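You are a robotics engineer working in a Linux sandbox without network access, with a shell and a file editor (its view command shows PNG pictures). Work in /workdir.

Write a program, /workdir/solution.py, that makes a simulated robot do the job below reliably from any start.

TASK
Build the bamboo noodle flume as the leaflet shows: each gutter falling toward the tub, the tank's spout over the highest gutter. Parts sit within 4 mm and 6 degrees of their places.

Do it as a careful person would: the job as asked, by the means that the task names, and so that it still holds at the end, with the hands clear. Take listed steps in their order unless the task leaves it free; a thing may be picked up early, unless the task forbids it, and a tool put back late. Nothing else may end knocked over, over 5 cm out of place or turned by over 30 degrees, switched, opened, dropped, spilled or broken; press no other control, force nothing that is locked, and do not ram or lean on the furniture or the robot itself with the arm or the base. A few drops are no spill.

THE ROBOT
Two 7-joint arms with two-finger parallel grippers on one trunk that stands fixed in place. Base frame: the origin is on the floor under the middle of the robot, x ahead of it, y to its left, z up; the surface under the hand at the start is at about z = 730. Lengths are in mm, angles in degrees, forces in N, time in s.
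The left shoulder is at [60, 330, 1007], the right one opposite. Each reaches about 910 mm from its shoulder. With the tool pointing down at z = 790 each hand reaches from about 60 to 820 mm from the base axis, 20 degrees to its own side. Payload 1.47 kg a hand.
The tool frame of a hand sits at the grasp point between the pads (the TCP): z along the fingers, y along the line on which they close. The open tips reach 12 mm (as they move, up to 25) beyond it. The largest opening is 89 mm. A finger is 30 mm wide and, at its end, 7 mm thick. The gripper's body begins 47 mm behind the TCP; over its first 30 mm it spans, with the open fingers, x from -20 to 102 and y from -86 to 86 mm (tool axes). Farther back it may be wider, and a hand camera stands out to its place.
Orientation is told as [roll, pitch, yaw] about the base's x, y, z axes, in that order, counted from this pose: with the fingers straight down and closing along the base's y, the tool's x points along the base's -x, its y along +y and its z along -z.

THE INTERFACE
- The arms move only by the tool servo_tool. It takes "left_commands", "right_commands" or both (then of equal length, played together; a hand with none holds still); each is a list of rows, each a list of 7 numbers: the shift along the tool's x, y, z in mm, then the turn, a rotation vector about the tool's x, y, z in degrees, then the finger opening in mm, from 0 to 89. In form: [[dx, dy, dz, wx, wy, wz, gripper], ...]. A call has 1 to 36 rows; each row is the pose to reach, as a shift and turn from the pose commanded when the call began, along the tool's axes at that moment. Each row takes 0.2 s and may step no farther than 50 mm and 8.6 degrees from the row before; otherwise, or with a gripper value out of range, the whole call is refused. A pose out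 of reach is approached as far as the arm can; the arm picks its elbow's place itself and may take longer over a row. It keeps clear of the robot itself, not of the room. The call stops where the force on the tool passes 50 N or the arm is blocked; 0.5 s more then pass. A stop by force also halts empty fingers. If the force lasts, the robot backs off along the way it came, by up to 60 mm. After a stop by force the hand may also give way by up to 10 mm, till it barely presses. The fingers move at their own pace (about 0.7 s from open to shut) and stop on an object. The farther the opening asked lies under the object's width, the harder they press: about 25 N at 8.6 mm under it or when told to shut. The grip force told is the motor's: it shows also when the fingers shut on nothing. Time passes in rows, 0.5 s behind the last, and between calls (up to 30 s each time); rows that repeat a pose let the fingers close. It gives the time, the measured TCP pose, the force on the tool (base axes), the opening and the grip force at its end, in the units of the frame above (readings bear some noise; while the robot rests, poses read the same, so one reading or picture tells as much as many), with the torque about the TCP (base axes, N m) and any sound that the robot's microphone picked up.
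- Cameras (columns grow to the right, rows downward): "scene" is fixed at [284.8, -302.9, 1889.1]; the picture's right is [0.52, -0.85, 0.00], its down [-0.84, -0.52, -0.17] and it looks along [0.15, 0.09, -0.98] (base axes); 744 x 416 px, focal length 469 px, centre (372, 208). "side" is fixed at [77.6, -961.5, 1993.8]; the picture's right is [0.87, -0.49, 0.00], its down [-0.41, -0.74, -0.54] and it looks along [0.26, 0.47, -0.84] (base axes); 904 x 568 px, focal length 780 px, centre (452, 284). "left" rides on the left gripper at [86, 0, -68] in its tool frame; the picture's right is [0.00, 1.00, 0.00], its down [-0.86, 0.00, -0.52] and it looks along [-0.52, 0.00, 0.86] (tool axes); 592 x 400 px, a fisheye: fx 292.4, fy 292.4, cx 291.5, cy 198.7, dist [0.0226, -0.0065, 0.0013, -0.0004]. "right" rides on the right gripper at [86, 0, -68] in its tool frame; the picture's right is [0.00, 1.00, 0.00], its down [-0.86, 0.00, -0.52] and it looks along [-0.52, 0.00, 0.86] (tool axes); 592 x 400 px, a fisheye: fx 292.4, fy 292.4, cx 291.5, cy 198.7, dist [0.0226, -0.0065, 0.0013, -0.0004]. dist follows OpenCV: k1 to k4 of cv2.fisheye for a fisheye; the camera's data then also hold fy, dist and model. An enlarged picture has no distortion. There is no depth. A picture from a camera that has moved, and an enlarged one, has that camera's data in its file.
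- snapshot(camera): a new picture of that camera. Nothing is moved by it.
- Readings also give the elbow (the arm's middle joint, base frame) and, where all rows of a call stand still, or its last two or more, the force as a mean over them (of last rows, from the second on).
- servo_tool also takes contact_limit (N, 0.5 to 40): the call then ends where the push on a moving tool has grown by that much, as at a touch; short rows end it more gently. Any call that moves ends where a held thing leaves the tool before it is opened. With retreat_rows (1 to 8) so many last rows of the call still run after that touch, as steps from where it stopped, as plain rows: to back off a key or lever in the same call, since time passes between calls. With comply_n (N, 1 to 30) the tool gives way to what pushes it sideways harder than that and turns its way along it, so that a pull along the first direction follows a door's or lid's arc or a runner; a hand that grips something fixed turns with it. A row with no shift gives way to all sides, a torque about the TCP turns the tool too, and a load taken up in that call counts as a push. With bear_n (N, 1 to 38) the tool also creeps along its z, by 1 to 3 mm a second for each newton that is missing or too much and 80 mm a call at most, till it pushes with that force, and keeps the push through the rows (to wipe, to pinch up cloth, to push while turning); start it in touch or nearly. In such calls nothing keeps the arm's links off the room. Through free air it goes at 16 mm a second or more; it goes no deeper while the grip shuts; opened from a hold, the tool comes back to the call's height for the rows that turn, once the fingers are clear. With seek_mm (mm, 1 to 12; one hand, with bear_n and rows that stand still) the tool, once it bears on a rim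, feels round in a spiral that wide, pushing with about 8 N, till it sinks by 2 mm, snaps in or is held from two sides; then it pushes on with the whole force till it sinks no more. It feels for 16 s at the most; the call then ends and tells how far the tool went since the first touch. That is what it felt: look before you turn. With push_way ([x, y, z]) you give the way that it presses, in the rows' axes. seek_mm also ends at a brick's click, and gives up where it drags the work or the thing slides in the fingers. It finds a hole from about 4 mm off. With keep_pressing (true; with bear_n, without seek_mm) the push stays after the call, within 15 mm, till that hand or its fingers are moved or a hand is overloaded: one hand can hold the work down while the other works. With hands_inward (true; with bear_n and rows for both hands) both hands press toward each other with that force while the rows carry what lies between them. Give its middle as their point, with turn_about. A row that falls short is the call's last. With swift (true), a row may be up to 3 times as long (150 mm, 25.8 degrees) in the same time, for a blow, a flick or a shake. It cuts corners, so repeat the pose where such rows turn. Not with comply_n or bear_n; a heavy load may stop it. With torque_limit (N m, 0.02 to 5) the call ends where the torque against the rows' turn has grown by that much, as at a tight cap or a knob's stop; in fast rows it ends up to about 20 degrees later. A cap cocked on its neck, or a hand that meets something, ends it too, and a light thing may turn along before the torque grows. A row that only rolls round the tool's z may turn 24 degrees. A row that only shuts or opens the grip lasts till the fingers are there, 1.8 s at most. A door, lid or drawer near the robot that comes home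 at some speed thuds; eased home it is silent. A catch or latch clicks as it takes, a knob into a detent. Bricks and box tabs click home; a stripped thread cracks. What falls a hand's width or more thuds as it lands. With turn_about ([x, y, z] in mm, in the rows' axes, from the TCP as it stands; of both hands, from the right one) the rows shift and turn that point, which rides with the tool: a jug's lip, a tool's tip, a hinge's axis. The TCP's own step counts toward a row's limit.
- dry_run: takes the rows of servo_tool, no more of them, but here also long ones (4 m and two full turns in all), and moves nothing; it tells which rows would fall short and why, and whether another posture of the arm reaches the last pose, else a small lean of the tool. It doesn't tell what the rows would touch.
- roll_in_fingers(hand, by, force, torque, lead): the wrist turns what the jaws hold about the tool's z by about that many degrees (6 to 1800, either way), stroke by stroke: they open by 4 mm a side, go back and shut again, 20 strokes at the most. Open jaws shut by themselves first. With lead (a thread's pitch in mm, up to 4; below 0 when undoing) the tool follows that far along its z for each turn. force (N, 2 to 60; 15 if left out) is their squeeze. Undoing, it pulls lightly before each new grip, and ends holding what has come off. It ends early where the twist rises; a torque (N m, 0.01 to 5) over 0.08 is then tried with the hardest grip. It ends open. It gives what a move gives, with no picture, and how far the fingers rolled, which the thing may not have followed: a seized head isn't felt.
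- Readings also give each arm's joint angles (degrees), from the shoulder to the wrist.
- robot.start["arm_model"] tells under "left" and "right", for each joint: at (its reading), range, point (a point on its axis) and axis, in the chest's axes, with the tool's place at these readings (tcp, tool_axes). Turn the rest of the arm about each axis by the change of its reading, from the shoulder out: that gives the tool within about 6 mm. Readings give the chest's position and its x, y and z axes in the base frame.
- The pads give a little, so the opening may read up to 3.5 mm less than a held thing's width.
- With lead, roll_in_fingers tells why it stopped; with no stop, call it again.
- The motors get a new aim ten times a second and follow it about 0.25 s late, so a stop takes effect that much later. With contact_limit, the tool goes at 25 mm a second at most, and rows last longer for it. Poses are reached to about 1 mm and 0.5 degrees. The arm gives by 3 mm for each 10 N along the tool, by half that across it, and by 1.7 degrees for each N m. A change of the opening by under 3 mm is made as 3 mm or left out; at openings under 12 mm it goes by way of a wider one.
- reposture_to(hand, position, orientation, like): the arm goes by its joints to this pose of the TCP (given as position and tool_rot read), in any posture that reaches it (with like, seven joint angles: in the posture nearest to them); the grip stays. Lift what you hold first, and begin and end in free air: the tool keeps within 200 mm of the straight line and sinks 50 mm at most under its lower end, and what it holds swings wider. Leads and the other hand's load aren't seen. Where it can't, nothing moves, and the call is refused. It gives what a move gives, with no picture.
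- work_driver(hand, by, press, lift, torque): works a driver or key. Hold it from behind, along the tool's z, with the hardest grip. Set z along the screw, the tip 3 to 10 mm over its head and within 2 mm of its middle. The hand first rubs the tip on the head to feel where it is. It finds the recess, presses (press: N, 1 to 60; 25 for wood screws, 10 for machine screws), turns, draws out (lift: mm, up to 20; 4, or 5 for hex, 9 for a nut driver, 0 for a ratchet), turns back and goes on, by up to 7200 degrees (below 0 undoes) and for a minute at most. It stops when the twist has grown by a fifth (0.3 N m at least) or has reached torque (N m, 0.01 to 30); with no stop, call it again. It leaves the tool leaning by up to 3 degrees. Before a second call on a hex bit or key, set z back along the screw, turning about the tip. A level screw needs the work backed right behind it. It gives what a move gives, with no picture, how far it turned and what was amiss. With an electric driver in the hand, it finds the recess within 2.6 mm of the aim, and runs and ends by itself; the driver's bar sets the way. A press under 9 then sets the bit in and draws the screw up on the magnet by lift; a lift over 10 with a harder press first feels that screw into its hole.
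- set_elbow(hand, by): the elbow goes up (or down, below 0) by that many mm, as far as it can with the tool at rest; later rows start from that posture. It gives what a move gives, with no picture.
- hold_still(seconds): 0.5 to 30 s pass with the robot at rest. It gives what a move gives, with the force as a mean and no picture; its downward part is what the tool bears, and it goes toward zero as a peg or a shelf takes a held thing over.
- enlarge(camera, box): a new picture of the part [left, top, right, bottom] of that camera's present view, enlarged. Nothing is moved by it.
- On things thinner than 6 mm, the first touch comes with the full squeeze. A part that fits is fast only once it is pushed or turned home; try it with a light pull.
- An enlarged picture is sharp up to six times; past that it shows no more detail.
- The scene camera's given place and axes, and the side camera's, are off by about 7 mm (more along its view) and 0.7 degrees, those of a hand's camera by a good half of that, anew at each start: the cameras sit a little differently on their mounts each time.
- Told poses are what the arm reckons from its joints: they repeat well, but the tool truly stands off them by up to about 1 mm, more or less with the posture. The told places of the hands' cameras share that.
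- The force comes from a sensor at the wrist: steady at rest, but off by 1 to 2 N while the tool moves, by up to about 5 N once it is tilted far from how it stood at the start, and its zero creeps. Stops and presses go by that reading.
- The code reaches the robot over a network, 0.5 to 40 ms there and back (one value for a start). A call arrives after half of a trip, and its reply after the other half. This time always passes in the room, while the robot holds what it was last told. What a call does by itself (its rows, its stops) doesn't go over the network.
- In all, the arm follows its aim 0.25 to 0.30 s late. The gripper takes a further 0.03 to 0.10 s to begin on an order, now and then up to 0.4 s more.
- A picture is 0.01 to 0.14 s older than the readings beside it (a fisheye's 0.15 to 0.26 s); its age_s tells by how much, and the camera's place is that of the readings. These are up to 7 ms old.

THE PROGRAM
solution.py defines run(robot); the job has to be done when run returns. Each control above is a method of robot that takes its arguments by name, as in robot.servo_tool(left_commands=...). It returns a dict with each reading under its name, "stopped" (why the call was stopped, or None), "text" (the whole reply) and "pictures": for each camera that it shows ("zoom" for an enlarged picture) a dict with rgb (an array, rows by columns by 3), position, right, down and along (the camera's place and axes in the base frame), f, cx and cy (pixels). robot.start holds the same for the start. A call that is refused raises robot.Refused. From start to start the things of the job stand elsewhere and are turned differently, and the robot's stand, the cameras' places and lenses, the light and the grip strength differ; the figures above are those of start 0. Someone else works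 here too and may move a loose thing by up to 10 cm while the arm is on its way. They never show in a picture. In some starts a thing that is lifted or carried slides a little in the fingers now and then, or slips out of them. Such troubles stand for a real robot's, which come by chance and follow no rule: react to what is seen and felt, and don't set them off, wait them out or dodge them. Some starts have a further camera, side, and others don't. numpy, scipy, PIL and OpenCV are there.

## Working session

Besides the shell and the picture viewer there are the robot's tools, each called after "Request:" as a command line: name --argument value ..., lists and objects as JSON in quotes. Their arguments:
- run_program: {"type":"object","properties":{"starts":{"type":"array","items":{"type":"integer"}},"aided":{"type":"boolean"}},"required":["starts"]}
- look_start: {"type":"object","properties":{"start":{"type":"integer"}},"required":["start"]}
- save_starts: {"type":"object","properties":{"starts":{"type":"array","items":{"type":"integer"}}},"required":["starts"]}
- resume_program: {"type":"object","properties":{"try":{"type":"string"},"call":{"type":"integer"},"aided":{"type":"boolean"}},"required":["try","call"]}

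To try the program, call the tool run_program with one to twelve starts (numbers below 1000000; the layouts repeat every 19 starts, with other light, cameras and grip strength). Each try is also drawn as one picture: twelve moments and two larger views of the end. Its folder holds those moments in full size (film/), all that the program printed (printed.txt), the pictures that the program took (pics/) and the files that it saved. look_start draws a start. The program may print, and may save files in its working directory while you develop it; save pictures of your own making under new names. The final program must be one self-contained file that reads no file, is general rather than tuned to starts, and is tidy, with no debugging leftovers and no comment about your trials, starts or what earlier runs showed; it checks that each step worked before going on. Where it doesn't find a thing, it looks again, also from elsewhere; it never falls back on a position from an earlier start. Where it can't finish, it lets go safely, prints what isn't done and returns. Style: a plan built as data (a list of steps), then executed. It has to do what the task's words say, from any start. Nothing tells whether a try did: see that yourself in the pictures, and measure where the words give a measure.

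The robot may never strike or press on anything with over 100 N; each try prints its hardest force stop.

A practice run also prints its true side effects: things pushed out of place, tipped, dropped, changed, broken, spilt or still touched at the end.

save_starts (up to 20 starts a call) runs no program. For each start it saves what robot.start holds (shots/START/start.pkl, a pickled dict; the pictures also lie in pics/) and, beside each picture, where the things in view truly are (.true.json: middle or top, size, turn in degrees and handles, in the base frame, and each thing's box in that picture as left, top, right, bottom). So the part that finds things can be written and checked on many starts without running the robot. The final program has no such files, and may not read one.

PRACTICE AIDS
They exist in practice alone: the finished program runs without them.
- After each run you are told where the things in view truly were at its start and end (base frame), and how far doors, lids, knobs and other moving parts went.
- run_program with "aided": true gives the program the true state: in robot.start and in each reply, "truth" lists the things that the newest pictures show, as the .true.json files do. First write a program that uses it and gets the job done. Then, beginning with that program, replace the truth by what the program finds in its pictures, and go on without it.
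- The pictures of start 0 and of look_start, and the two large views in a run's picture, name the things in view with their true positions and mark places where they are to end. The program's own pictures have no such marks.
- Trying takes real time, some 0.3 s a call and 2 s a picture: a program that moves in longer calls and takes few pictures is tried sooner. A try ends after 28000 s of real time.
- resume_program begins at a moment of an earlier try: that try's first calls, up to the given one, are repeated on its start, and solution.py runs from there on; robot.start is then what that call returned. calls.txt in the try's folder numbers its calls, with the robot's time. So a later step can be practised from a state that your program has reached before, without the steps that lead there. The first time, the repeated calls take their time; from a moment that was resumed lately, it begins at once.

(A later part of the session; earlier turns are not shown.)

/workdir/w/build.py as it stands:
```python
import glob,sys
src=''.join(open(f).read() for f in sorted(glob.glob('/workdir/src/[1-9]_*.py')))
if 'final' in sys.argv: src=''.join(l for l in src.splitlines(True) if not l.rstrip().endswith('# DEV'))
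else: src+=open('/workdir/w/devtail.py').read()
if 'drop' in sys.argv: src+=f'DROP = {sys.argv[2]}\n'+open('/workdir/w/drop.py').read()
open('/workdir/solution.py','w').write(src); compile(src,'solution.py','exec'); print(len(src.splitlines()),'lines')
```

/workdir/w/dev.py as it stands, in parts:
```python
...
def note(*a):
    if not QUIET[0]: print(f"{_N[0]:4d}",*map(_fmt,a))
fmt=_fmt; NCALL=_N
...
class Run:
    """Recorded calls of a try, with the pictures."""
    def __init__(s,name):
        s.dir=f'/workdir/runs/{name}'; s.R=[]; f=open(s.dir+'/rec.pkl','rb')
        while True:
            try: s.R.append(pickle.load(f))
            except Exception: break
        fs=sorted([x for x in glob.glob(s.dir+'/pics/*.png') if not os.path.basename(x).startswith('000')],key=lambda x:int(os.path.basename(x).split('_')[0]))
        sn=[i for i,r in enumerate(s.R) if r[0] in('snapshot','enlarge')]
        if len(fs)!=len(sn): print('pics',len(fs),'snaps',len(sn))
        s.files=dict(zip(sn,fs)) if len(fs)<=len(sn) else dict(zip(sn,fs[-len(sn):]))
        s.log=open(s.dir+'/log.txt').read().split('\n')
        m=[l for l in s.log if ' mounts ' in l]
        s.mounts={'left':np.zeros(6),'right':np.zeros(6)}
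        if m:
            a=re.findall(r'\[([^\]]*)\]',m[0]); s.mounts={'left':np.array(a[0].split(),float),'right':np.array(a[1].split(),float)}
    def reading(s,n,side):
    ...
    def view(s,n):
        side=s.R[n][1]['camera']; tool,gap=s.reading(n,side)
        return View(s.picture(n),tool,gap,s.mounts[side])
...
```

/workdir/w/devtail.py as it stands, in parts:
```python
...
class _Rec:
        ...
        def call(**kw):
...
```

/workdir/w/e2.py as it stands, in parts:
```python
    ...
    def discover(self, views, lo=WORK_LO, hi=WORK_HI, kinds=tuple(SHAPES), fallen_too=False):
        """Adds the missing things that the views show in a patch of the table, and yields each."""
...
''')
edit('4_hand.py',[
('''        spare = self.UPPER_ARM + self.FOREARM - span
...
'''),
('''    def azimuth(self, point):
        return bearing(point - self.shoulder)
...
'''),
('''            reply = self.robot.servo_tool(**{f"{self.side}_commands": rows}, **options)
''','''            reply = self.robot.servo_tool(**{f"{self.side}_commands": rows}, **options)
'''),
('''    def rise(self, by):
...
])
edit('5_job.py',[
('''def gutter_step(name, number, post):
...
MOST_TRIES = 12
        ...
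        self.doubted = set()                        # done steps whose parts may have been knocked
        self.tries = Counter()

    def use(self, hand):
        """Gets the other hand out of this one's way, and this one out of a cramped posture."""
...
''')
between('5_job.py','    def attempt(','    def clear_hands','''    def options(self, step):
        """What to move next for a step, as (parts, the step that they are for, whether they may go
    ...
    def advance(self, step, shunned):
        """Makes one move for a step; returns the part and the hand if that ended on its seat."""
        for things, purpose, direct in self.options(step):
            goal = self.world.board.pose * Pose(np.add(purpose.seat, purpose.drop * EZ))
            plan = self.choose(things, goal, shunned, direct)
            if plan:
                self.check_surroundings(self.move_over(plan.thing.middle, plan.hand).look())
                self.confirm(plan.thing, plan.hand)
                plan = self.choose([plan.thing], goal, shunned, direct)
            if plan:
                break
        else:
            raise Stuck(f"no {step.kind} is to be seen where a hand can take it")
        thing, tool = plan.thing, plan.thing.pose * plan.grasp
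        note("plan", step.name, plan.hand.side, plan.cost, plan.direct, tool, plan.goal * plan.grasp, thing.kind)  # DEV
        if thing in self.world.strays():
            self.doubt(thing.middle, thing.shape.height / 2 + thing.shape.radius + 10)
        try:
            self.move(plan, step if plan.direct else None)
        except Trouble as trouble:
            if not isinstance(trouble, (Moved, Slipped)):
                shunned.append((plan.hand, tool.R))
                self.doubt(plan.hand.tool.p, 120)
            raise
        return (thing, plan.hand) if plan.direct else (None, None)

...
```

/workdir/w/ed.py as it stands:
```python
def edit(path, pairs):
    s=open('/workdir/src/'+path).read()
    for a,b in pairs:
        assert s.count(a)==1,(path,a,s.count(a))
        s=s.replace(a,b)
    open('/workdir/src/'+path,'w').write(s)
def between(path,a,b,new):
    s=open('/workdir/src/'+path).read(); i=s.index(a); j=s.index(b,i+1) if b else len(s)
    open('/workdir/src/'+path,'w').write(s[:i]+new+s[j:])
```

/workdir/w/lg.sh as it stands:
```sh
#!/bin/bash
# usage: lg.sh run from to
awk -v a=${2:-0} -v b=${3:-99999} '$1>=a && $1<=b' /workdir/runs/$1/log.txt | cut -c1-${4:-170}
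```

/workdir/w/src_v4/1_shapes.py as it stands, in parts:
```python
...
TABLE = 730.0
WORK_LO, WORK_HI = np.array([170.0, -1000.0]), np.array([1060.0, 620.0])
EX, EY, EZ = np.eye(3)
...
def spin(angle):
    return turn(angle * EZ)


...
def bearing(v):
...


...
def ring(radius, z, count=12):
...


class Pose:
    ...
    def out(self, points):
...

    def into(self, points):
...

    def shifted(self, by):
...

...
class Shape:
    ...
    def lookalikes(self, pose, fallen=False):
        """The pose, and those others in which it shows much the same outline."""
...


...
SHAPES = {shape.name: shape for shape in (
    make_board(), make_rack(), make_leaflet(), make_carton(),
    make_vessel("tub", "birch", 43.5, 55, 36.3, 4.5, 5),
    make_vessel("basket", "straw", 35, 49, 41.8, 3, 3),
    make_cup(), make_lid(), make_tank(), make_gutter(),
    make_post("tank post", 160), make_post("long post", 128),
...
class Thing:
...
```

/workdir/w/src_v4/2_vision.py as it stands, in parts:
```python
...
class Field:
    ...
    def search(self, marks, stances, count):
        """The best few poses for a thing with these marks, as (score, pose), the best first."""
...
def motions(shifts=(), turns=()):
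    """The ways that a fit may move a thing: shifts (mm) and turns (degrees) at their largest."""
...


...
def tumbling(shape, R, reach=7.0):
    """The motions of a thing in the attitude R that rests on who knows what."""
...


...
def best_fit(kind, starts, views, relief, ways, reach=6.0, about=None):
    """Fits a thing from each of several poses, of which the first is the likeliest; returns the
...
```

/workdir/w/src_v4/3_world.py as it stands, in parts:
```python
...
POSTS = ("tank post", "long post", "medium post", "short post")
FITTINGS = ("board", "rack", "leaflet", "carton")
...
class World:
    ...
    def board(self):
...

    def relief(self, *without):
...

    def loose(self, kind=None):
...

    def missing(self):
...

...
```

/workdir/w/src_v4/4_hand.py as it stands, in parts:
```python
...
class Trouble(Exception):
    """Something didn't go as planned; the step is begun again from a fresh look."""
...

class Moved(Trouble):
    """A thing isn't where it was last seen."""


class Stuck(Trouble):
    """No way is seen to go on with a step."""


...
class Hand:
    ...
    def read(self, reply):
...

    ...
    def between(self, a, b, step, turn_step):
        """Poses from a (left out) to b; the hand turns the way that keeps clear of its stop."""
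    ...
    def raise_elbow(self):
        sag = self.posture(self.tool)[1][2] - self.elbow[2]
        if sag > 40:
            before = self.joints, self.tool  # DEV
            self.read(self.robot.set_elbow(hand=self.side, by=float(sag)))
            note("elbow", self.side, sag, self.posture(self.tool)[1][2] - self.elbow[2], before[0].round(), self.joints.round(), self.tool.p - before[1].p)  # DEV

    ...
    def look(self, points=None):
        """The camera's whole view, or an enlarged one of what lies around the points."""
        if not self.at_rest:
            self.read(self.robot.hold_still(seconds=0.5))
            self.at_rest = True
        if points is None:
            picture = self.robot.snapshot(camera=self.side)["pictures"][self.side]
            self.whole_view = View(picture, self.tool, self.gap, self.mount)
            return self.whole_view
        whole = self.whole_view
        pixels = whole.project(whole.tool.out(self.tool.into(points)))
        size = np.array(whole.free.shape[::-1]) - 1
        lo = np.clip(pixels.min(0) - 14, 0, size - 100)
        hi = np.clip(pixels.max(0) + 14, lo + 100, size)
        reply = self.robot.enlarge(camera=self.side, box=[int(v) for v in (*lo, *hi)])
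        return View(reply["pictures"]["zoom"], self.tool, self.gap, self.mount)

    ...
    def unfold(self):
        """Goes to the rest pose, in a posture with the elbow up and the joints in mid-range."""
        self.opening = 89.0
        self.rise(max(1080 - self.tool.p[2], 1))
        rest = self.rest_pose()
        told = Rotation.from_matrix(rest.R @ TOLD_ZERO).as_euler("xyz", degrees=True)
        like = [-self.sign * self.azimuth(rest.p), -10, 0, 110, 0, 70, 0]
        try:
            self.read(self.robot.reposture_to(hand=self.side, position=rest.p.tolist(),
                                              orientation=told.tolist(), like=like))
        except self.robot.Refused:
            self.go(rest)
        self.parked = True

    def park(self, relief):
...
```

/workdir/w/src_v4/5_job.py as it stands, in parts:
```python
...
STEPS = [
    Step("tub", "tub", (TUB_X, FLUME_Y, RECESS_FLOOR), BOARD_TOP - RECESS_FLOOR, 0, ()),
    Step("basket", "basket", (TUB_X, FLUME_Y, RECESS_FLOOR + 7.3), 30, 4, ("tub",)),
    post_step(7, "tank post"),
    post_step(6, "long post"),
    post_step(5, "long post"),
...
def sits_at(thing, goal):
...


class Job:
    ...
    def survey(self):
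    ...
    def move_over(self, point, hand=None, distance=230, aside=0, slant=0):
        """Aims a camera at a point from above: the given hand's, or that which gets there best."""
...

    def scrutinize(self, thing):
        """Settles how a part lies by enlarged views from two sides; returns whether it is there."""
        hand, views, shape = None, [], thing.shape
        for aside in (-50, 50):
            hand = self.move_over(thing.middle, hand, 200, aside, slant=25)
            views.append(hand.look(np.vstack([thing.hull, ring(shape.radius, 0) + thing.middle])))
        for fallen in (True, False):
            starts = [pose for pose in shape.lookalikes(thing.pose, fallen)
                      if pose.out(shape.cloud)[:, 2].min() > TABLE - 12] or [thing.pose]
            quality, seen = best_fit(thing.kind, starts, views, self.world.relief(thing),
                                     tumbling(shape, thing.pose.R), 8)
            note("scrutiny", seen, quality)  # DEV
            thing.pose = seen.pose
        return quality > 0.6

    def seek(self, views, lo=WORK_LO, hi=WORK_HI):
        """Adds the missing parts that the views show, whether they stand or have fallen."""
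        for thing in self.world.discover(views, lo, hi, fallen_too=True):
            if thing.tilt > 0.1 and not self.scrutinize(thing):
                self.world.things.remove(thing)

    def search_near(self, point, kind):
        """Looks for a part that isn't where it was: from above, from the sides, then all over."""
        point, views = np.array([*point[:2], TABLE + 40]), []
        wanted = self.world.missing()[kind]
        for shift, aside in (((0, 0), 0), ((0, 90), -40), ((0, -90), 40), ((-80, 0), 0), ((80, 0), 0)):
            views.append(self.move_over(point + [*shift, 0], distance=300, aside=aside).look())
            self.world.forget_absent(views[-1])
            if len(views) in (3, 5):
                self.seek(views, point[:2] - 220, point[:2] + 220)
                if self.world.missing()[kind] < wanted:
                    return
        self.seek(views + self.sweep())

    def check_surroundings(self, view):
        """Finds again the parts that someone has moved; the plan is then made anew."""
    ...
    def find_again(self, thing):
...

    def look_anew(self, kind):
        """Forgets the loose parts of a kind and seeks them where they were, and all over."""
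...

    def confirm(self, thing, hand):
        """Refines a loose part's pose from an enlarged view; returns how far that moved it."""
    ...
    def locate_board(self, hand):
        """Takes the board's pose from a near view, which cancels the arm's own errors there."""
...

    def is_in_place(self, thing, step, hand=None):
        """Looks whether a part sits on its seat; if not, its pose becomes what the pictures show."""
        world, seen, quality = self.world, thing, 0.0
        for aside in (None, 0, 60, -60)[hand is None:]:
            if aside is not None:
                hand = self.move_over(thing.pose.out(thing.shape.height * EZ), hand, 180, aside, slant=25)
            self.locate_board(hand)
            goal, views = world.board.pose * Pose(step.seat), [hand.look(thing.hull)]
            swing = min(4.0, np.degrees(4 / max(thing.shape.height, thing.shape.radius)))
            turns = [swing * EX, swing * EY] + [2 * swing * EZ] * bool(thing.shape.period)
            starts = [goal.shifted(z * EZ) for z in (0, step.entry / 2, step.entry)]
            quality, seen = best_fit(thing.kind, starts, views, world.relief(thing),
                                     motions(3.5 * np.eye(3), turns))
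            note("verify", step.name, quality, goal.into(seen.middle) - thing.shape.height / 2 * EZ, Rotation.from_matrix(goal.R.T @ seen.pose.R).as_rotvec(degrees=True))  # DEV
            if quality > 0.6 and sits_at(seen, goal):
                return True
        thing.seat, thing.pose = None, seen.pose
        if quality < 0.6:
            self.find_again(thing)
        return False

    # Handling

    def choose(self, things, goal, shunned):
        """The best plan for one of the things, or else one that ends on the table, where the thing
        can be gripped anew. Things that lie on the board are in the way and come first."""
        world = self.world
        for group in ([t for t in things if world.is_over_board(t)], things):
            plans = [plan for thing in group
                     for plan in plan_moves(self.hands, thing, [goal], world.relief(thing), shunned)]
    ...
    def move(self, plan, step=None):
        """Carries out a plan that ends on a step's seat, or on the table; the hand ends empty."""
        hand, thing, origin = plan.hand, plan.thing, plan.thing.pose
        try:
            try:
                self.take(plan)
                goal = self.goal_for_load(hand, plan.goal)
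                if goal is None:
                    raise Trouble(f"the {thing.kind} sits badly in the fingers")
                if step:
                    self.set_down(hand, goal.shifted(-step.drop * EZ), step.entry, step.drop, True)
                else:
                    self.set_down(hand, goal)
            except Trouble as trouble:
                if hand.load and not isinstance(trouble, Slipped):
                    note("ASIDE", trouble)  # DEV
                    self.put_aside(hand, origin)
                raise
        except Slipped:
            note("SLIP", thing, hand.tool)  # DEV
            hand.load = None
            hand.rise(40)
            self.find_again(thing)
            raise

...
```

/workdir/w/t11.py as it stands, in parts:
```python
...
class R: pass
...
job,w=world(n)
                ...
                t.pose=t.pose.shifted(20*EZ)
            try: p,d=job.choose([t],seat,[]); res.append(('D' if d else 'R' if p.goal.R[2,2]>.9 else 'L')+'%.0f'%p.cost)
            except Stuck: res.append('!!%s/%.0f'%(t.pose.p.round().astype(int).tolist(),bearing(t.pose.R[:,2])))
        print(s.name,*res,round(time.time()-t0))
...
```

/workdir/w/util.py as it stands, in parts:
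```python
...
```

```bash
cd /workdir/w; python3 - <<'E'
s=open('e2.py').read()
s=s[:s.index("between('5_job.py','    def attempt(")]
open('e2.py','w').write(s)
E
python3 e2.py && cat > e3.py <<'E'
from ed import *
edit('4_hand.py',[
('''    def azimuth(self, point):''','''    def call(self, control, **arguments):
        try:
            reply = getattr(self.robot, control)(**arguments)
        except self.robot.Refused as refusal:
            raise Trouble(f"the robot refused {control}: {refusal}") from None
        if control not in ("snapshot", "enlarge"):
            self.read(reply)
        return reply

    def azimuth(self, point):'''),
('''            reply = self.robot.servo_tool(**{f"{self.side}_commands": rows}, **options)
            self.read(reply)
''','''            reply = self.call("servo_tool", **{f"{self.side}_commands": rows}, **options)
'''),
('self.read(self.robot.set_elbow(hand=self.side, by=float(sag)))','self.call("set_elbow", hand=self.side, by=float(sag))'),
('self.read(self.robot.hold_still(seconds=0.5))','self.call("hold_still", seconds=0.5)'),
('self.robot.snapshot(camera=self.side)','self.call("snapshot", camera=self.side)'),
('self.robot.enlarge(camera=self.side, box','self.call("enlarge", camera=self.side, box'),
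('''            self.read(self.robot.reposture_to(hand=self.side, position=rest.p.tolist(),
                                              orientation=told.tolist(), like=like))
        except self.robot.Refused:
''','''            self.call("reposture_to", hand=self.side, position=rest.p.tolist(),
                      orientation=told.tolist(), like=like)
        except Trouble:
'''),
])
between('5_job.py','    def scrutinize(','    def search_near','''    def scrutinize(self, thing):
        """Settles how a part lies by enlarged views from two sides; returns whether it is there."""
        hand, views, shape = None, [], thing.shape
        for aside in (-50, 50):
            hand = self.move_over(thing.middle, hand, 200, aside, slant=25)
            views.append(hand.look(np.vstack([thing.hull, ring(shape.radius, 0) + thing.middle])))
        for fallen in (thing.tilt > 15, False):
            starts = [pose for pose in shape.lookalikes(thing.pose, fallen)
                      if pose.out(shape.cloud)[:, 2].min() > TABLE - 12] or [thing.pose]
            quality, seen = best_fit(thing.kind, starts, views, self.world.relief(thing),
                                     tumbling(shape, thing.pose.R), 8)
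            note("scrutiny", seen, quality)  # DEV
            thing.pose = seen.pose
        if thing.tilt < 2.5:
            thing.pose = Pose(thing.pose.p, spin(bearing(thing.pose.R[:, 0])))
        return quality > 0.6

    def seek(self, views, lo=WORK_LO, hi=WORK_HI):
        """Adds the missing parts that the views show, whether they stand or have fallen."""
        phantoms = {kind: [] for kind in SHAPES}
        for thing in self.world.discover(views, lo, hi, fallen_too=True):
            guess, earlier = thing.pose, phantoms[thing.kind]
            if len(earlier) > 2 or any(sits_at(thing, pose) for pose in earlier):
                self.world.things.remove(thing)
            elif thing.kind not in FITTINGS and not self.scrutinize(thing):
                self.world.things.remove(thing)
                earlier.append(guess)

''')
between('5_job.py','    def is_in_place(','    # Handling','''    def look_at_seat(self, thing, step, hand):
        """Fits a part near its seat in an enlarged view; returns the quality and the fitted part."""
        self.locate_board(hand)
        goal, shape = self.world.board.pose * Pose(step.seat), thing.shape
        swing = min(4.0, np.degrees(4 / max(shape.height, shape.radius)))
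        ways = motions(3.5 * np.eye(3), [swing * EX, swing * EY] + [2 * swing * EZ] * bool(shape.period))
        starts = [goal.shifted(z * EZ) for z in (0, step.entry / 2, step.entry)]
        quality, seen = best_fit(thing.kind, starts, [hand.look(thing.hull)], self.world.relief(thing), ways)
        note("verify", step.name, quality, goal.into(seen.middle) - thing.shape.height / 2 * EZ, Rotation.from_matrix(goal.R.T @ seen.pose.R).as_rotvec(degrees=True))  # DEV
        return quality, seen

    def verify(self, thing, step, hand=None):
        """Counts a step as done if its part is seen on the seat, and else learns where that is.
        The given hand first looks from where it stands."""
        world, seat = self.world, Pose(step.seat)
        for aside in (None, 0, 60, -60)[hand is None:]:
            if aside is not None:
                hand = self.move_over(thing.pose.out(thing.shape.height * EZ), hand, 180, aside, slant=25)
            quality, seen = self.look_at_seat(thing, step, hand)
            if quality > 0.6 and sits_at(seen, world.board.pose * seat):
                break
        else:
            self.undo(step.name)
            thing.pose = seen.pose
            if quality < 0.6 or not self.scrutinize(thing):
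                self.find_again(thing)
            if thing not in world.things or not sits_at(thing, world.board.pose * seat):
                raise Moved(f"the {thing.kind} isn't in its place")
        thing.seat, thing.pose = seat, world.board.pose * seat
        self.done[step.name] = thing

''')
edit('5_job.py',[
('''                if hand.load and not isinstance(trouble, Slipped):
                    note("ASIDE", trouble)  # DEV
''','''                if not isinstance(trouble, (Moved, Slipped)):
                    self.doubt(hand.tool.p, 120)
                if hand.load and not isinstance(trouble, Slipped):
                    note("ASIDE", trouble)  # DEV
'''),
('''        self.tries = Counter()
''','''        self.tries = Counter()
        self.shunned = {step.name: [] for step in STEPS}    # the grasps that have failed in each
'''),
])
between('5_job.py','    def attempt(',None,'''    # Going through the steps

    def options(self, step):
        """What may be moved for a step, as (parts, the step that they are for, whether they may go
        there now). Parts that lie on the board are in the way and come first."""
        strays = self.world.strays()
        if strays:
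            own = next(s for s in STEPS if s.kind == strays[0].kind and s.name not in self.done)
            yield strays[:1], own, own is step and len(strays) == 1
        yield self.world.loose(step.kind), step, True

    def next_plan(self, step):
        """The next move for a step. A part that stands is looked at from afar before it is final."""
        for things, purpose, direct in self.options(step):
            goal = self.world.board.pose * Pose(np.add(purpose.seat, purpose.drop * EZ))
            plan = self.choose(things, goal, self.shunned[step.name], direct)
            if plan and plan.thing.tilt < 15:
                self.check_surroundings(self.move_over(plan.thing.middle, plan.hand).look())
                self.confirm(plan.thing, plan.hand)
                plan = self.choose([plan.thing], goal, self.shunned[step.name], direct)
            if plan:
                return plan
        self.tries[step.name] += MOST_TRIES // 4
        self.look_anew(step.kind)
        raise Moved(f"no {step.kind} was seen where a hand could take it")

    def attempt(self, step):
        """Makes one move for a step, unless its part is there already, and checks the outcome."""
        self.tries[step.name] += 1
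        for thing in self.world.loose(step.kind):
            if sits_at(thing, self.world.board.pose * Pose(step.seat)):
                self.verify(thing, step)
                return
        plan = self.next_plan(step)
        thing, tool = plan.thing, plan.thing.pose * plan.grasp
        note("plan", step.name, plan.hand.side, plan.cost, plan.direct, tool, plan.goal * plan.grasp, thing.kind)  # DEV
        if thing in self.world.strays():
            self.doubt(thing.middle, max(thing.shape.height / 2, thing.shape.radius) + 25)
        try:
            self.move(plan, step if plan.direct else None)
        except Trouble as trouble:
            if not isinstance(trouble, (Moved, Slipped)):
                self.shunned[step.name].append((plan.hand, tool.R))
            raise
        if plan.direct:
            self.verify(thing, step, plan.hand)

    def doubt(self, point, reach):
        """Notes that the placed parts around a point may have been knocked."""
        self.doubted |= {name for name, thing in self.done.items()
                         if np.hypot(*(thing.hull - point)[:, :2].T).min() < reach}

    def inspect(self, step):
        """Settles a doubt. A post that carries a part which is in its place is in its own."""
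        self.doubted.remove(step.name)
        carries = any(step.name in other.needs for other in STEPS if other.name in self.done)
        if step.name in self.done and not (carries and step.kind in POSTS):
            self.verify(self.done[step.name], step)

    def undo(self, name):
        """Counts a step as not done, and with it those that need it."""
        if name in self.done:
            self.done.pop(name).seat = None
            for step in STEPS:
                if name in step.needs:
                    self.undo(step.name)

    def work(self):
        """Settles the doubts from the top down, and does the open steps in their order."""
        while True:
            tasks = [(self.inspect, s) for s in STEPS[::-1] if s.name in self.doubted]
            tasks += [(self.attempt, s) for s in STEPS if s.name not in self.done
                      and self.tries[s.name] < MOST_TRIES and self.done.keys() >= set(s.needs)]
            if not tasks:
                return
            action, step = tasks[0]
            try:
                action(step)
            except Trouble as trouble:
                print(f"{step.name}: {trouble}")
                note("TROUBLE", step.name, trouble)  # DEV
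                if not isinstance(trouble, (Moved, Slipped)):
                    self.clear_hands()

    def build(self):
        """Builds the flume and then looks it over, till a look finds nothing more to do."""
        self.survey()
        self.work()
        for _ in range(3):
            self.doubted, tries = set(self.done), self.tries.total()
            self.work()
            if self.tries.total() == tries:
                return

    def clear_hands(self):
        for hand in self.hands:
            try:
                hand.park(self.world.relief())
            except Trouble as trouble:
                print(f"Parking: {trouble}")


def run(robot):
    job = Job(robot)
    try:
        job.build()
    except Trouble as trouble:
        print(f"Stopped: {trouble}")
    job.clear_hands()
    left = [step.name for step in STEPS if step.name not in job.done]
    print("Not done: " + ", ".join(left) if left else "The flume is built.")
''')
edit('4_hand.py',[('''class Moved(Trouble):
    """A thing isn't where it was last seen."""


class Stuck(Trouble):
    """No way is seen to go on with a step."""
''','''class Moved(Trouble):
    """A thing isn't where it was thought to be."""
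''')])
E
python3 e3.py; python3 build.py; python3 names.py; python3 --version
```

```text
1969 lines
undefined []
unused []
long [(611, 112), (1487, 111), (1587, 112), (1937, 135), (1947, 116), (1950, 136), (1959, 148), (1960, 131)]
Python 3.13.15
```

```bash
cd /workdir/w; python3 - <<'E'
from ed import *
edit('5_job.py',[('''            self.doubted, tries = set(self.done), self.tries.total()
            self.work()
            if self.tries.total() == tries:
''','''            self.doubted, tries = set(self.done), self.tries.copy()
            self.work()
            if self.tries == tries:
''')])
s=open('t11.py').read()
s=s.replace('''            try: p,d=job.choose([t],seat,[]); res.append(('D' if d else 'R' if p.goal.R[2,2]>.9 else 'L')+'%.0f'%p.cost)
            except Stuck: res.append(''','''            p=job.choose([t],seat,[])
            if p: res.append(('D' if p.direct else 'R' if p.goal.R[2,2]>.9 else 'L')+'%.0f'%p.cost)
            else: res.append(''')
open('t11.py','w').write(s)
s=open('dev.py').read()
s=s.replace("m[0]); s.mounts","m[min(1,len(m)-1)]); s.mounts")
s+='''
class _R: pass
def world_at(r,n):
    """A job whose world holds the surveyed things, with the steps verified before call n in place."""
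    rb=_R(); rb.start=r.R[0][2]; job=Job(rb); w=job.world; first=min(int(l.split()[0]) for l in r.log if ' plan ' in l)
    for l in r.log:
        m=re.search(r'^ *(\\d+) found <([a-z ]+) \\[([^\\]]*)\\] y([-\\d.]+)',l)
        if m and int(m[1])<first-8:
            t=Thing(m[2],Pose(np.array(m[3].split(),float),spin(float(m[4])))); w.things.append(t)
            if t.kind not in FITTINGS: w.footholds.append(t.pose.p[:2])
    m=re.search(r'<board \\[([^\\]]*)\\] y([-\\d.]+)',[l for l in r.log if ' mounts ' in l][-1]); w.board.pose=Pose(np.array(m[1].split(),float),spin(float(m[2])))
    for s in STEPS:
        if any(f' verify {s.name} ' in l and int(l.split()[0])<n for l in r.log):
            pl=[l for l in r.log if f' plan {s.name} ' in l][0]; p=np.array(re.search(r'\\(([-\\d,]+) ',pl)[1].split(','),float)
            t=min(w.loose(s.kind),key=lambda t:np.linalg.norm(t.middle-p)); t.seat=Pose(s.seat); t.pose=w.board.pose*t.seat; job.done[s.name]=t
    for h in job.hands: h.mount[:]=r.mounts[h.side]
    return job
'''
open('dev.py','w').write(s)
E
cd ..; cat > w/t21.py <<'E'
exec(open('/workdir/w/dev.py').read())
r=Run('014_start10'); job=world_at(r,962); w=job.world
w.things.remove(min(w.loose('cup'),key=lambda t:-t.pose.p[1]))
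print([fmt(t) for t in w.loose()],w.missing())
views=[r.view(n) for n in (967,977,980)]; p=np.array([473,-200.])
t0=time.time(); list(w.discover(views,p-220,p+220,fallen_too=True)); print(time.time()-t0)
t=w.things[-1]; seat=w.board.pose*Pose(STEPS[-2].seat); pl=job.choose([t],seat,[]); print(pl.cost,pl.direct,fmt(t.pose*pl.grasp),fmt(pl.goal*pl.grasp))
E
OMP_NUM_THREADS=1 python3 w/t21.py; cd w; cd ..; (OMP_NUM_THREADS=1 python3 w/t11.py 0 "post 7,post 3,post 1,middle gutter,tank,first cup" 10 2>&1 | tail -6)
```

```text
post 7 D9 L28 D9 L31 D9 L49 D18 D8 D11 D8 28
post 3 D22 D11 D10 D16 D8 L31 L32 L28 L35 L35 29
post 1 !![552, -367, 764]/140 D20 L46 L33 L40 D10 R16 R15 R15 D11 45
middle gutter D12 D7 D7 D10 D7 D9 D8 !![393, -284, 762]/3 D8 D13 2
tank D8 L39 R12 L30 D13 L31 R16 R12 R12 D6 31
first cup D4 D4 R23 D6 D5 D8 D9 R22 D5 D12 28Traceback (most recent call last):
  File "/workdir/w/t21.py", line 2, in <module>
    r=Run('014_start10'); job=world_at(r,962); w=job.world
                              ~~~~~~~~^^^^^^^
  File "<string>", line 93, in world_at
ValueError: min() iterable argument is empty
```

```bash
cd /workdir; w/lg.sh 014_start10 0 100 100 | grep -v "times; it\|elbow" | head -30
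```

```text
  37 found <board [530.4 -315.3 730.0] y-89.3 t0> 0.96
  37 found <leaflet [678.0 -232.0 730.0] y-4.0 t0> 0.83
  65 found <rack [391.7 -283.4 730.0] y89.2 t0> 0.98
  65 found <carton [864.0 235.1 730.0] y96.3 t0> 0.67
  65 found <tub [563.8 -771.0 730.0] y0.0 t0> 1.15
  65 found <basket [405.9 -686.1 730.0] y0.0 t0> 1.20
  65 found <cup [353.2 54.8 730.0] y0.0 t0> 0.92
  65 found <cup [387.1 -530.1 730.0] y0.0 t0> 0.84
  65 found <lid [538.1 195.2 730.0] y0.0 t0> 1.09
  65 found <tank [516.9 80.1 730.0] y-146.5 t0> 1.08
  65 found <gutter [320.1 -356.1 730.0] y-87.9 t0> 1.08
  65 found <gutter [348.3 -31.5 730.0] y-13.2 t0> 1.05
  65 found <gutter [305.5 -620.6 730.0] y-99.1 t0> 1.04
  65 found <long post [392.1 -227.5 737.0] y0.0 t0> 1.15
  65 found <short post [398.8 144.6 730.0] y0.0 t0> 1.10
  65 found <medium post [391.2 -283.7 737.0] y0.0 t0> 1.07
  65 found <tank post [393.7 -115.6 737.0] y0.0 t0> 1.07
  65 found <short post [668.1 -485.4 730.0] y0.0 t0> 1.06
  65 found <long post [389.4 -395.6 737.0] y0.0 t0> 1.06
  65 found <medium post [727.2 -496.2 730.0] y0.0 t0> 1.04
  65 mounts [-1.6 -1.7 7.1 0.3 0.3 -0.0] [-0.8 0.4 2.7 -0.1 -0.4 -0.2] <board [528.9 -311.3 730.0] y
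  73 confirm <tub [563.9 -772.0 730.4] y0.0 t0> 1.00 [0.1 -1.0 0.4]
  73 plan tub right 0.02 True (525,-807,772 h-48 l0 r16) (528,-597,785 h-29 l-0 r16)
  80 confirm <tub [563.7 -771.8 729.9] y0.0 t0> 0.95 [-0.2 0.2 -0.4]
  83 gap 8.00 [0.1 -0.8 1.0]
  86 load tub 0.89 foot [-1.5 1.8 -1.2] rot [1.0 -2.0 0.1] 8.00
  87 DROP tub <tub [557.6 -638.0 801.5] y11.3 t1>
  87 SLIP <tub [557.6 -638.0 801.5] y11.3 t1> (526,-682,846 h-37 l2 r15)
  99   guess 0.95 1.00 False <tub [536.2 -722.9 730.0] y0.0 t0> True
  99   guess 0.41 1.00 False <tub [536.2 -722.9 730.0] y0.0 t0> True
```

```bash
cd /workdir; sed -i 's/if m and int(m\[1\])<first-8:/if m and int(m[1])<first-3:/' w/dev.py; OMP_NUM_THREADS=1 python3 w/t21.py
```

```text
['<cup [387.1 -530.1 730.0] y0.0 t0>', '<gutter [348.3 -31.5 730.0] y-13.2 t0>', '<short post [668.1 -485.4 730.0] y0.0 t0>'] Counter({'cup': 1})
   0   guess 0.83 0.94 True <cup [437.8 -202.4 769.7] y-43.6 t80> True
   0   guess 0.82 0.47 True <cup [435.5 -218.8 800.1] y38.5 t156> True
   0   guess 0.78 0.93 True <cup [437.8 -202.4 769.7] y-41.3 t80> True
   0 found <cup [437.8 -202.4 769.7] y-43.6 t80>
4.3031907081604
3.7618176572997086 True (400,-251,802 h44 l39 r45) (460,-226,809 h114 l-30 r-6)
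```

```bash
cd /workdir; python3 w/build.py
```

```text
1969 lines
```

Request:
run_program --starts '[29,30,32,33,35,36,37]' --aided true

```text
start 29: the program ran to its end; ended at 2946 s after 1823 calls; force stops 1, the hardest at 60 N; side effects: none; picture: runs/015_start29/film.png
truly, at the start (base frame, mm): flume board middle [529.0, -311.0, 740.0], turned -89.0 degrees; tank post middle [394.0, -116.0, 817.0], turned -91.0 degrees; long post middle [390.0, -396.0, 801.0], turned -91.0 degrees; long post middle [392.0, -228.0, 801.0], turned -91.0 degrees; medium post middle [728.0, -496.0, 778.0], turned -150.0 degrees; medium post middle [391.0, -284.0, 785.0], turned -91.0 degrees; short post middle [398.0, 144.0, 762.0], turned -115.0 degrees; short post middle [668.0, -485.0, 762.0], turned 174.0 degrees; bamboo gutter middle [347.0, -32.0, 752.0], turned -13.0 degrees; bamboo gutter middle [320.0, -355.0, 752.0], turned -88.0 degrees; bamboo gutter middle [306.0, -620.0, 752.0], turned -99.0 degrees; bamboo tank middle [504.0, 72.0, 770.0], turned -147.0 degrees; tank lid middle [537.0, 194.0, 743.0], turned -41.0 degrees; noodle tub middle [564.0, -771.0, 749.0], turned -134.0 degrees; straining basket middle [406.0, -686.0, 752.0], turned -89.0 degrees; dipping cup middle [354.0, 54.0, 758.0], turned -99.0 degrees
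truly, at the end (base frame, mm): flume board middle [529.0, -311.0, 740.0], turned -89.0 degrees; tank post middle [549.0, -37.0, 817.0], turned -98.0 degrees; long post middle [550.0, -110.0, 801.0], turned 20.0 degrees; long post middle [551.0, -190.0, 801.0], turned -146.0 degrees; medium post middle [552.0, -330.0, 785.0], turned -35.0 degrees; medium post middle [551.0, -250.0, 785.0], turned -96.0 degrees; short post middle [553.0, -390.0, 769.0], turned -107.0 degrees; short post middle [553.0, -466.0, 771.0], turned 176.0 degrees; bamboo gutter middle [486.0, 120.0, 752.0], turned 0.0 degrees; bamboo gutter middle [653.0, -211.0, 747.0], turned -93.0 degrees; bamboo gutter middle [622.0, -495.0, 771.0], turned 175.0 degrees; bamboo tank middle [754.0, 60.0, 751.0], turned 111.0 degrees; tank lid middle [388.0, 0.0, 743.0], turned -41.0 degrees; noodle tub middle [555.0, -552.0, 762.0], turned -117.0 degrees; straining basket middle [555.0, -551.0, 772.0], turned -94.0 degrees; dipping cup middle [484.0, -221.0, 771.0], turned 135.0 degrees
tank: the tank isn't in its place
post 7: the tank post isn't in its place
tub: the tub isn't in its place
Putting the lid aside: the right arm can't reach its goal
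tub: the right hand met something on its way
highest gutter: the gutter isn't in its place
post 6: the long post isn't in its place
tub: the tank post wasn't where it had been
highest gutter: no gutter was seen where a hand could take it
highest gutter: no gutter was seen where a hand could take it
highest gutter: no gutter was seen where a hand could take it
middle gutter: the gutter isn't in its place
lowest gutter: the gutter isn't in its place
post 1: the short post isn't in its place
tub: the tub isn't in its place
tub: no tub was seen where a hand could take it
post 1: no short post was seen where a hand could take it
post 1: no short post was seen where a hand could take it
post 1: no short post was seen where a hand could take it
Not done: tub, basket, post 1, lowest gutter, middle gutter, highest gutter, tank, lid

start 30: the program ran to its end; ended at 1508 s after 1055 calls; force stops 0; side effects: none; picture: runs/015_start30/film.png
truly, at the start (base frame, mm): flume board middle [537.0, -200.0, 740.0], turned -90.0 degrees; tank post middle [410.0, 35.0, 817.0], turned -91.0 degrees; long post middle [407.0, -245.0, 801.0], turned -91.0 degrees; long post middle [409.0, -77.0, 801.0], turned -91.0 degrees; medium post middle [406.0, -301.0, 785.0], turned -91.0 degrees; medium post middle [269.0, -227.0, 778.0], turned -22.0 degrees; short post middle [713.0, 23.0, 762.0], turned -177.0 degrees; short post middle [407.0, -189.0, 769.0], turned -91.0 degrees; bamboo gutter middle [311.0, 4.0, 752.0], turned -76.0 degrees; bamboo gutter middle [340.0, -219.0, 752.0], turned -91.0 degrees; bamboo gutter middle [305.0, -439.0, 752.0], turned 84.0 degrees; bamboo tank middle [718.0, 153.0, 770.0], turned 29.0 degrees; tank lid middle [419.0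, 220.0, 743.0], turned 54.0 degrees; noodle tub middle [725.0, -572.0, 749.0], turned -137.0 degrees; straining basket middle [387.0, -609.0, 752.0], turned -105.0 degrees; dipping cup middle [547.0, 173.0, 758.0], turned -28.0 degrees
truly, at the end (base frame, mm): flume board middle [537.0, -200.0, 740.0], turned -90.0 degrees; tank post middle [560.0, 74.0, 817.0], turned -141.0 degrees; long post middle [560.0, -79.0, 801.0], turned -73.0 degrees; long post middle [561.0, 1.0, 801.0], turned -109.0 degrees; medium post middle [559.0, -139.0, 785.0], turned 35.0 degrees; medium post middle [559.0, -219.0, 785.0], turned -27.0 degrees; short post middle [560.0, -279.0, 769.0], turned -123.0 degrees; short post middle [560.0, -360.0, 769.0], turned 167.0 degrees; bamboo gutter middle [559.0, -319.0, 812.0], turned -90.0 degrees; bamboo gutter middle [560.0, -38.0, 876.0], turned -91.0 degrees; bamboo gutter middle [560.0, -178.0, 844.0], turned -90.0 degrees; bamboo tank middle [559.0, 59.0, 926.0], turned -90.0 degrees; tank lid middle [560.0, 75.0, 972.0], turned 37.0 degrees; noodle tub middle [559.0, -439.0, 762.0], turned -106.0 degrees; straining basket middle [560.0, -441.0, 772.0], turned -76.0 degrees; dipping cup middle [493.0, -108.0, 771.0], turned 135.0 degrees
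tank: the tank isn't in its place
post 7: the tank post isn't in its place
post 7: no tank post was seen where a hand could take it
The flume is built.

start 32: the program ran to its end; ended at 3657 s after 2211 calls; force stops 0; side effects: none; picture: runs/015_start32/film.png
truly, at the start (base frame, mm): flume board middle [690.0, -234.0, 740.0], turned -90.0 degrees; tank post middle [559.0, -98.0, 817.0], turned -89.0 degrees; long post middle [563.0, -378.0, 801.0], turned -89.0 degrees; long post middle [561.0, -210.0, 801.0], turned -89.0 degrees; medium post middle [564.0, -434.0, 785.0], turned -89.0 degrees; medium post middle [823.0, -223.0, 778.0], turned -83.0 degrees; short post middle [688.0, 133.0, 762.0], turned -7.0 degrees; short post middle [562.0, -322.0, 769.0], turned -89.0 degrees; bamboo gutter middle [448.0, -44.0, 752.0], turned -94.0 degrees; bamboo gutter middle [464.0, -227.0, 752.0], turned -103.0 degrees; bamboo gutter middle [439.0, -440.0, 752.0], turned -90.0 degrees; bamboo tank middle [485.0, 171.0, 770.0], turned 166.0 degrees; tank lid middle [603.0, 169.0, 743.0], turned 172.0 degrees; noodle tub middle [768.0, -670.0, 749.0], turned -176.0 degrees; straining basket middle [568.0, -628.0, 752.0], turned 67.0 degrees; dipping cup middle [538.0, -1.0, 758.0], turned -45.0 degrees
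truly, at the end (base frame, mm): flume board middle [690.0, -234.0, 740.0], turned -90.0 degrees; tank post middle [713.0, 41.0, 817.0], turned -110.0 degrees; long post middle [713.0, -113.0, 801.0], turned -26.0 degrees; long post middle [616.0, 120.0, 794.0], turned -49.0 degrees; medium post middle [713.0, -173.0, 785.0], turned -1.0 degrees; medium post middle [714.0, -253.0, 785.0], turned -113.0 degrees; short post middle [714.0, -393.0, 769.0], turned 102.0 degrees; short post middle [714.0, -313.0, 769.0], turned -82.0 degrees; bamboo gutter middle [714.0, -352.0, 812.0], turned -90.0 degrees; bamboo gutter middle [713.0, -213.0, 844.0], turned -90.0 degrees; bamboo gutter middle [506.0, 42.0, 752.0], turned -180.0 degrees; bamboo tank middle [689.0, -74.0, 771.0], turned -41.0 degrees; tank lid middle [466.0, -180.0, 743.0], turned 113.0 degrees; noodle tub middle [714.0, -474.0, 762.0], turned -123.0 degrees; straining basket middle [714.0, -476.0, 772.0], turned 70.0 degrees; dipping cup middle [647.0, -144.0, 771.0], turned -82.0 degrees
basket: the basket slipped out of the fingers
post 5: the long post slipped out of the fingers
post 5: the long post slipped out of the fingers
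post 1: the short post slipped out of the fingers
tank: the tank isn't in its place
post 7: the tank post isn't in its place
highest gutter: the gutter isn't in its place
post 6: the long post isn't in its place
post 7: the long post slipped out of the fingers
post 7: the tank wasn't where it had been
post 6: the right hand met something on its way
post 6: the right hand met something on its way
post 6: the left hand met something on its way
post 6: the right hand met something on its way
post 6: the left hand met something on its way
post 6: the right hand met something on its way
post 6: the left hand met something on its way
post 6: the right hand met something on its way
post 6: the long post slipped out of the fingers
post 6: the left hand met something on its way
post 6: the left hand met something on its way
Not done: post 6, highest gutter, tank, lid

start 33: the program ran to its end; ended at 3085 s after 1865 calls; force stops 0; side effects: none; picture: runs/015_start33/film.png
truly, at the start (base frame, mm): flume board middle [588.0, -94.0, 740.0], turned -90.0 degrees; tank post middle [447.0, 102.0, 817.0], turned -87.0 degrees; long post middle [462.0, -178.0, 801.0], turned -87.0 degrees; long post middle [453.0, -10.0, 801.0], turned -87.0 degrees; medium post middle [443.0, -604.0, 778.0], turned 49.0 degrees; medium post middle [710.0, 76.0, 778.0], turned 144.0 degrees; short post middle [450.0, 46.0, 769.0], turned -87.0 degrees; short post middle [459.0, -122.0, 769.0], turned -87.0 degrees; bamboo gutter middle [367.0, 152.0, 752.0], turned -89.0 degrees; bamboo gutter middle [363.0, -75.0, 752.0], turned -100.0 degrees; bamboo gutter middle [354.0, -342.0, 752.0], turned -89.0 degrees; bamboo tank middle [525.0, 338.0, 770.0], turned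 90.0 degrees; tank lid middle [544.0, 436.0, 743.0], turned 113.0 degrees; noodle tub middle [818.0, -524.0, 749.0], turned 60.0 degrees; straining basket middle [623.0, -527.0, 752.0], turned 176.0 degrees; dipping cup middle [448.0, 211.0, 758.0], turned -93.0 degrees
truly, at the end (base frame, mm): flume board middle [588.0, -94.0, 740.0], turned -90.0 degrees; tank post middle [387.0, -61.0, 810.0], turned -105.0 degrees; long post middle [612.0, 107.0, 801.0], turned 1.0 degrees; long post middle [611.0, 27.0, 801.0], turned -143.0 degrees; medium post middle [611.0, -33.0, 785.0], turned -169.0 degrees; medium post middle [611.0, -113.0, 785.0], turned 126.0 degrees; short post middle [610.0, -173.0, 769.0], turned -105.0 degrees; short post middle [610.0, -253.0, 769.0], turned -33.0 degrees; bamboo gutter middle [610.0, -212.0, 812.0], turned -91.0 degrees; bamboo gutter middle [611.0, -73.0, 844.0], turned -90.0 degrees; bamboo gutter middle [676.0, 85.0, 766.0], turned 14.0 degrees; bamboo tank middle [594.0, 283.0, 754.0], turned -16.0 degrees; tank lid middle [388.0, -221.0, 743.0], turned 42.0 degrees; noodle tub middle [608.0, -333.0, 762.0], turned 137.0 degrees; straining basket middle [610.0, -335.0, 772.0], turned -168.0 degrees; dipping cup middle [545.0, -2.0, 771.0], turned -149.0 degrees
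middle gutter: the gutter wasn't where it had been
tank: the tank isn't in its place
post 7: the tank post isn't in its place
highest gutter: the left arm can't reach its goal
Parking: the left arm can't reach its goal
post 7: no tank post was seen where a hand could take it
post 7: no tank post was seen where a hand could take it
post 7: no tank post was seen where a hand could take it
highest gutter: no gutter was seen where a hand could take it
post 6: the long post isn't in its place
post 5: the long post isn't in its place
post 6: the left hand met something on its way
post 6: the right hand met something on its way
post 6: the left hand met something on its way
highest gutter: no gutter was seen where a hand could take it
highest gutter: no gutter was seen where a hand could take it
Not done: post 7, highest gutter, tank, lid

start 35: the program ran to its end; ended at 3172 s after 2045 calls; force stops 0; side effects: none; picture: runs/015_start35/film.png
truly, at the start (base frame, mm): flume board middle [587.0, -150.0, 740.0], turned -90.0 degrees; tank post middle [449.0, 4.0, 817.0], turned -93.0 degrees; long post middle [435.0, -276.0, 801.0], turned -93.0 degrees; long post middle [444.0, -108.0, 801.0], turned -93.0 degrees; medium post middle [433.0, -332.0, 785.0], turned -93.0 degrees; medium post middle [466.0, 96.0, 778.0], turned -7.0 degrees; short post middle [446.0, -52.0, 769.0], turned -93.0 degrees; short post middle [702.0, -307.0, 762.0], turned 24.0 degrees; bamboo gutter middle [369.0, 41.0, 752.0], turned -90.0 degrees; bamboo gutter middle [349.0, -156.0, 752.0], turned -93.0 degrees; bamboo gutter middle [360.0, -371.0, 752.0], turned -93.0 degrees; bamboo tank middle [658.0, 262.0, 770.0], turned -55.0 degrees; tank lid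 middle [426.0, 219.0, 743.0], turned -60.0 degrees; noodle tub middle [670.0, -646.0, 749.0], turned -174.0 degrees; straining basket middle [476.0, -577.0, 752.0], turned 125.0 degrees; dipping cup middle [518.0, 226.0, 758.0], turned 149.0 degrees
truly, at the end (base frame, mm): flume board middle [587.0, -150.0, 740.0], turned -90.0 degrees; tank post middle [611.0, 125.0, 817.0], turned 116.0 degrees; long post middle [610.0, -30.0, 801.0], turned -137.0 degrees; long post middle [610.0, 51.0, 801.0], turned -122.0 degrees; medium post middle [610.0, -169.0, 785.0], turned -78.0 degrees; medium post middle [610.0, -89.0, 785.0], turned 142.0 degrees; short post middle [610.0, -309.0, 769.0], turned 151.0 degrees; short post middle [609.0, -229.0, 769.0], turned 62.0 degrees; bamboo gutter middle [609.0, -268.0, 812.0], turned -89.0 degrees; bamboo gutter middle [732.0, -120.0, 747.0], turned -86.0 degrees; bamboo gutter middle [610.0, -129.0, 844.0], turned -90.0 degrees; bamboo tank middle [714.0, 200.0, 751.0], turned 38.0 degrees; tank lid middle [606.0, 220.0, 743.0], turned -58.0 degrees; noodle tub middle [609.0, -390.0, 762.0], turned -169.0 degrees; straining basket middle [610.0, -390.0, 772.0], turned 142.0 degrees; dipping cup middle [544.0, -199.0, 771.0], turned 83.0 degrees
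lid: the lid wasn't where it had been
tank: the tank isn't in its place
post 7: the tank post isn't in its place
highest gutter: the gutter isn't in its place
post 7: the fingers didn't close on the tank post
middle gutter: the gutter isn't in its place
post 4: the medium post isn't in its place
post 5: the long post isn't in its place
post 3: the medium post isn't in its place
post 3: no medium post was seen where a hand could take it
middle gutter: the gutter slipped out of the fingers
post 4: the medium post isn't in its place
post 5: the long post isn't in its place
post 5: the medium post wasn't where it had been
post 5: the gutter wasn't where it had been
highest gutter: no gutter was seen where a hand could take it
highest gutter: no gutter was seen where a hand could take it
highest gutter: no gutter was seen where a hand could take it
Not done: highest gutter, tank, lid

start 36: the program ran to its end; ended at 3042 s after 1853 calls; force stops 2, the hardest at 54 N; side effects: none; picture: runs/015_start36/film.png
truly, at the start (base frame, mm): flume board middle [530.0, -241.0, 740.0], turned -89.0 degrees; tank post middle [400.0, -82.0, 817.0], turned -90.0 degrees; long post middle [400.0, -362.0, 801.0], turned -90.0 degrees; long post middle [400.0, -194.0, 801.0], turned -90.0 degrees; medium post middle [647.0, -543.0, 778.0], turned -114.0 degrees; medium post middle [400.0, -250.0, 785.0], turned -90.0 degrees; short post middle [652.0, -173.0, 762.0], turned 91.0 degrees; short post middle [400.0, -306.0, 769.0], turned -90.0 degrees; bamboo gutter middle [333.0, 3.0, 752.0], turned 94.0 degrees; bamboo gutter middle [333.0, -203.0, 752.0], turned 88.0 degrees; bamboo gutter middle [308.0, -398.0, 752.0], turned -99.0 degrees;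 bamboo tank middle [683.0, 178.0, 770.0], turned -91.0 degrees; tank lid middle [531.0, 145.0, 743.0], turned -178.0 degrees; noodle tub middle [676.0, -638.0, 749.0], turned 93.0 degrees; straining basket middle [477.0, -648.0, 752.0], turned -177.0 degrees; dipping cup middle [340.0, 139.0, 758.0], turned 102.0 degrees
truly, at the end (base frame, mm): flume board middle [530.0, -241.0, 740.0], turned -89.0 degrees; tank post middle [838.0, 141.0, 744.0], turned -134.0 degrees; long post middle [552.0, -119.0, 801.0], turned -78.0 degrees; long post middle [550.0, -39.0, 801.0], turned -80.0 degrees; medium post middle [552.0, -180.0, 785.0], turned 2.0 degrees; medium post middle [552.0, -259.0, 785.0], turned -127.0 degrees; short post middle [554.0, -319.0, 769.0], turned 123.0 degrees; short post middle [556.0, -399.0, 769.0], turned -168.0 degrees; bamboo gutter middle [555.0, -359.0, 812.0], turned -89.0 degrees; bamboo gutter middle [551.0, -78.0, 876.0], turned -89.0 degrees; bamboo gutter middle [552.0, -218.0, 844.0], turned -90.0 degrees; tank lid middle [388.0, 1.0, 743.0], turned -178.0 degrees; noodle tub middle [556.0, -482.0, 762.0], turned 124.0 degrees; straining basket middle [556.0, -479.0, 772.0], turned -145.0 degrees; dipping cup middle [484.0, -152.0, 771.0], turned 40.0 degrees; dipping cup middle [487.0, -291.0, 771.0], turned -101.0 degrees
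lowest gutter: the gutter wasn't where it had been
tank: the tank isn't in its place
post 7: the tank post isn't in its place
post 7: the left hand met something on its way
highest gutter: the gutter isn't in its place
post 6: the long post isn't in its place
post 6: no long post was seen where a hand could take it
tank: the tank isn't in its place
post 7: the tank post isn't in its place
post 7: the right hand met something on its way
post 7: no tank post was seen where a hand could take it
post 7: the fingers didn't close on the tank post
post 7: the fingers didn't close on the tank post
Not done: post 7, tank, lid

start 37: the program ran to its end; ended at 3489 s after 2193 calls; force stops 0; side effects: none; picture: runs/015_start37/film.png
truly, at the start (base frame, mm): flume board middle [546.0, -143.0, 740.0], turned -87.0 degrees; tank post middle [400.0, -45.0, 817.0], turned -90.0 degrees; long post middle [399.0, -325.0, 801.0], turned -90.0 degrees; long post middle [399.0, -157.0, 801.0], turned -90.0 degrees; medium post middle [398.0, -381.0, 785.0], turned -90.0 degrees; medium post middle [399.0, -213.0, 785.0], turned -90.0 degrees; short post middle [383.0, 180.0, 762.0], turned 31.0 degrees; short post middle [252.0, -255.0, 762.0], turned 119.0 degrees; bamboo gutter middle [311.0, -8.0, 752.0], turned -89.0 degrees; bamboo gutter middle [320.0, -199.0, 752.0], turned -90.0 degrees; bamboo gutter middle [301.0, -423.0, 752.0], turned -83.0 degrees; bamboo tank middle [469.0, 244.0, 770.0], turned 115.0 degrees; tank lid middle [398.0, 87.0, 743.0], turned -85.0 degrees; noodle tub middle [684.0, -614.0, 749.0], turned 133.0 degrees; straining basket middle [468.0, -622.0, 752.0], turned -122.0 degrees; dipping cup middle [353.0, 254.0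, 758.0], turned 19.0 degrees
truly, at the end (base frame, mm): flume board middle [546.0, -143.0, 740.0], turned -87.0 degrees; tank post middle [556.0, 133.0, 817.0], turned -107.0 degrees; long post middle [564.0, -21.0, 801.0], turned -131.0 degrees; long post middle [560.0, 59.0, 801.0], turned -125.0 degrees; medium post middle [570.0, -161.0, 785.0], turned -58.0 degrees; medium post middle [567.0, -81.0, 785.0], turned -105.0 degrees; short post middle [573.0, -221.0, 769.0], turned 15.0 degrees; short post middle [576.0, -300.0, 769.0], turned 8.0 degrees; bamboo gutter middle [574.0, -260.0, 812.0], turned -87.0 degrees; bamboo gutter middle [568.0, -120.0, 844.0], turned -88.0 degrees; bamboo gutter middle [561.0, 20.0, 876.0], turned -88.0 degrees; bamboo tank middle [558.0, 119.0, 926.0], turned -87.0 degrees; tank lid middle [557.0, 134.0, 972.0], turned -75.0 degrees; noodle tub middle [579.0, -381.0, 762.0], turned 142.0 degrees; straining basket middle [581.0, -381.0, 772.0], turned -101.0 degrees; dipping cup middle [498.0, -53.0, 771.0], turned -36.0 degrees
middle gutter: the gutter wasn't where it had been
tank: the tank isn't in its place
post 7: the tank post isn't in its place
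highest gutter: the gutter isn't in its place
post 6: the long post isn't in its place
tank: the tank isn't in its place
post 7: the tank post isn't in its place
highest gutter: the gutter isn't in its place
post 6: the long post isn't in its place
tank: the tank wasn't where it had been
tank: the tank isn't in its place
post 7: the tank post isn't in its place
Not done: post 7, tank, lid
```

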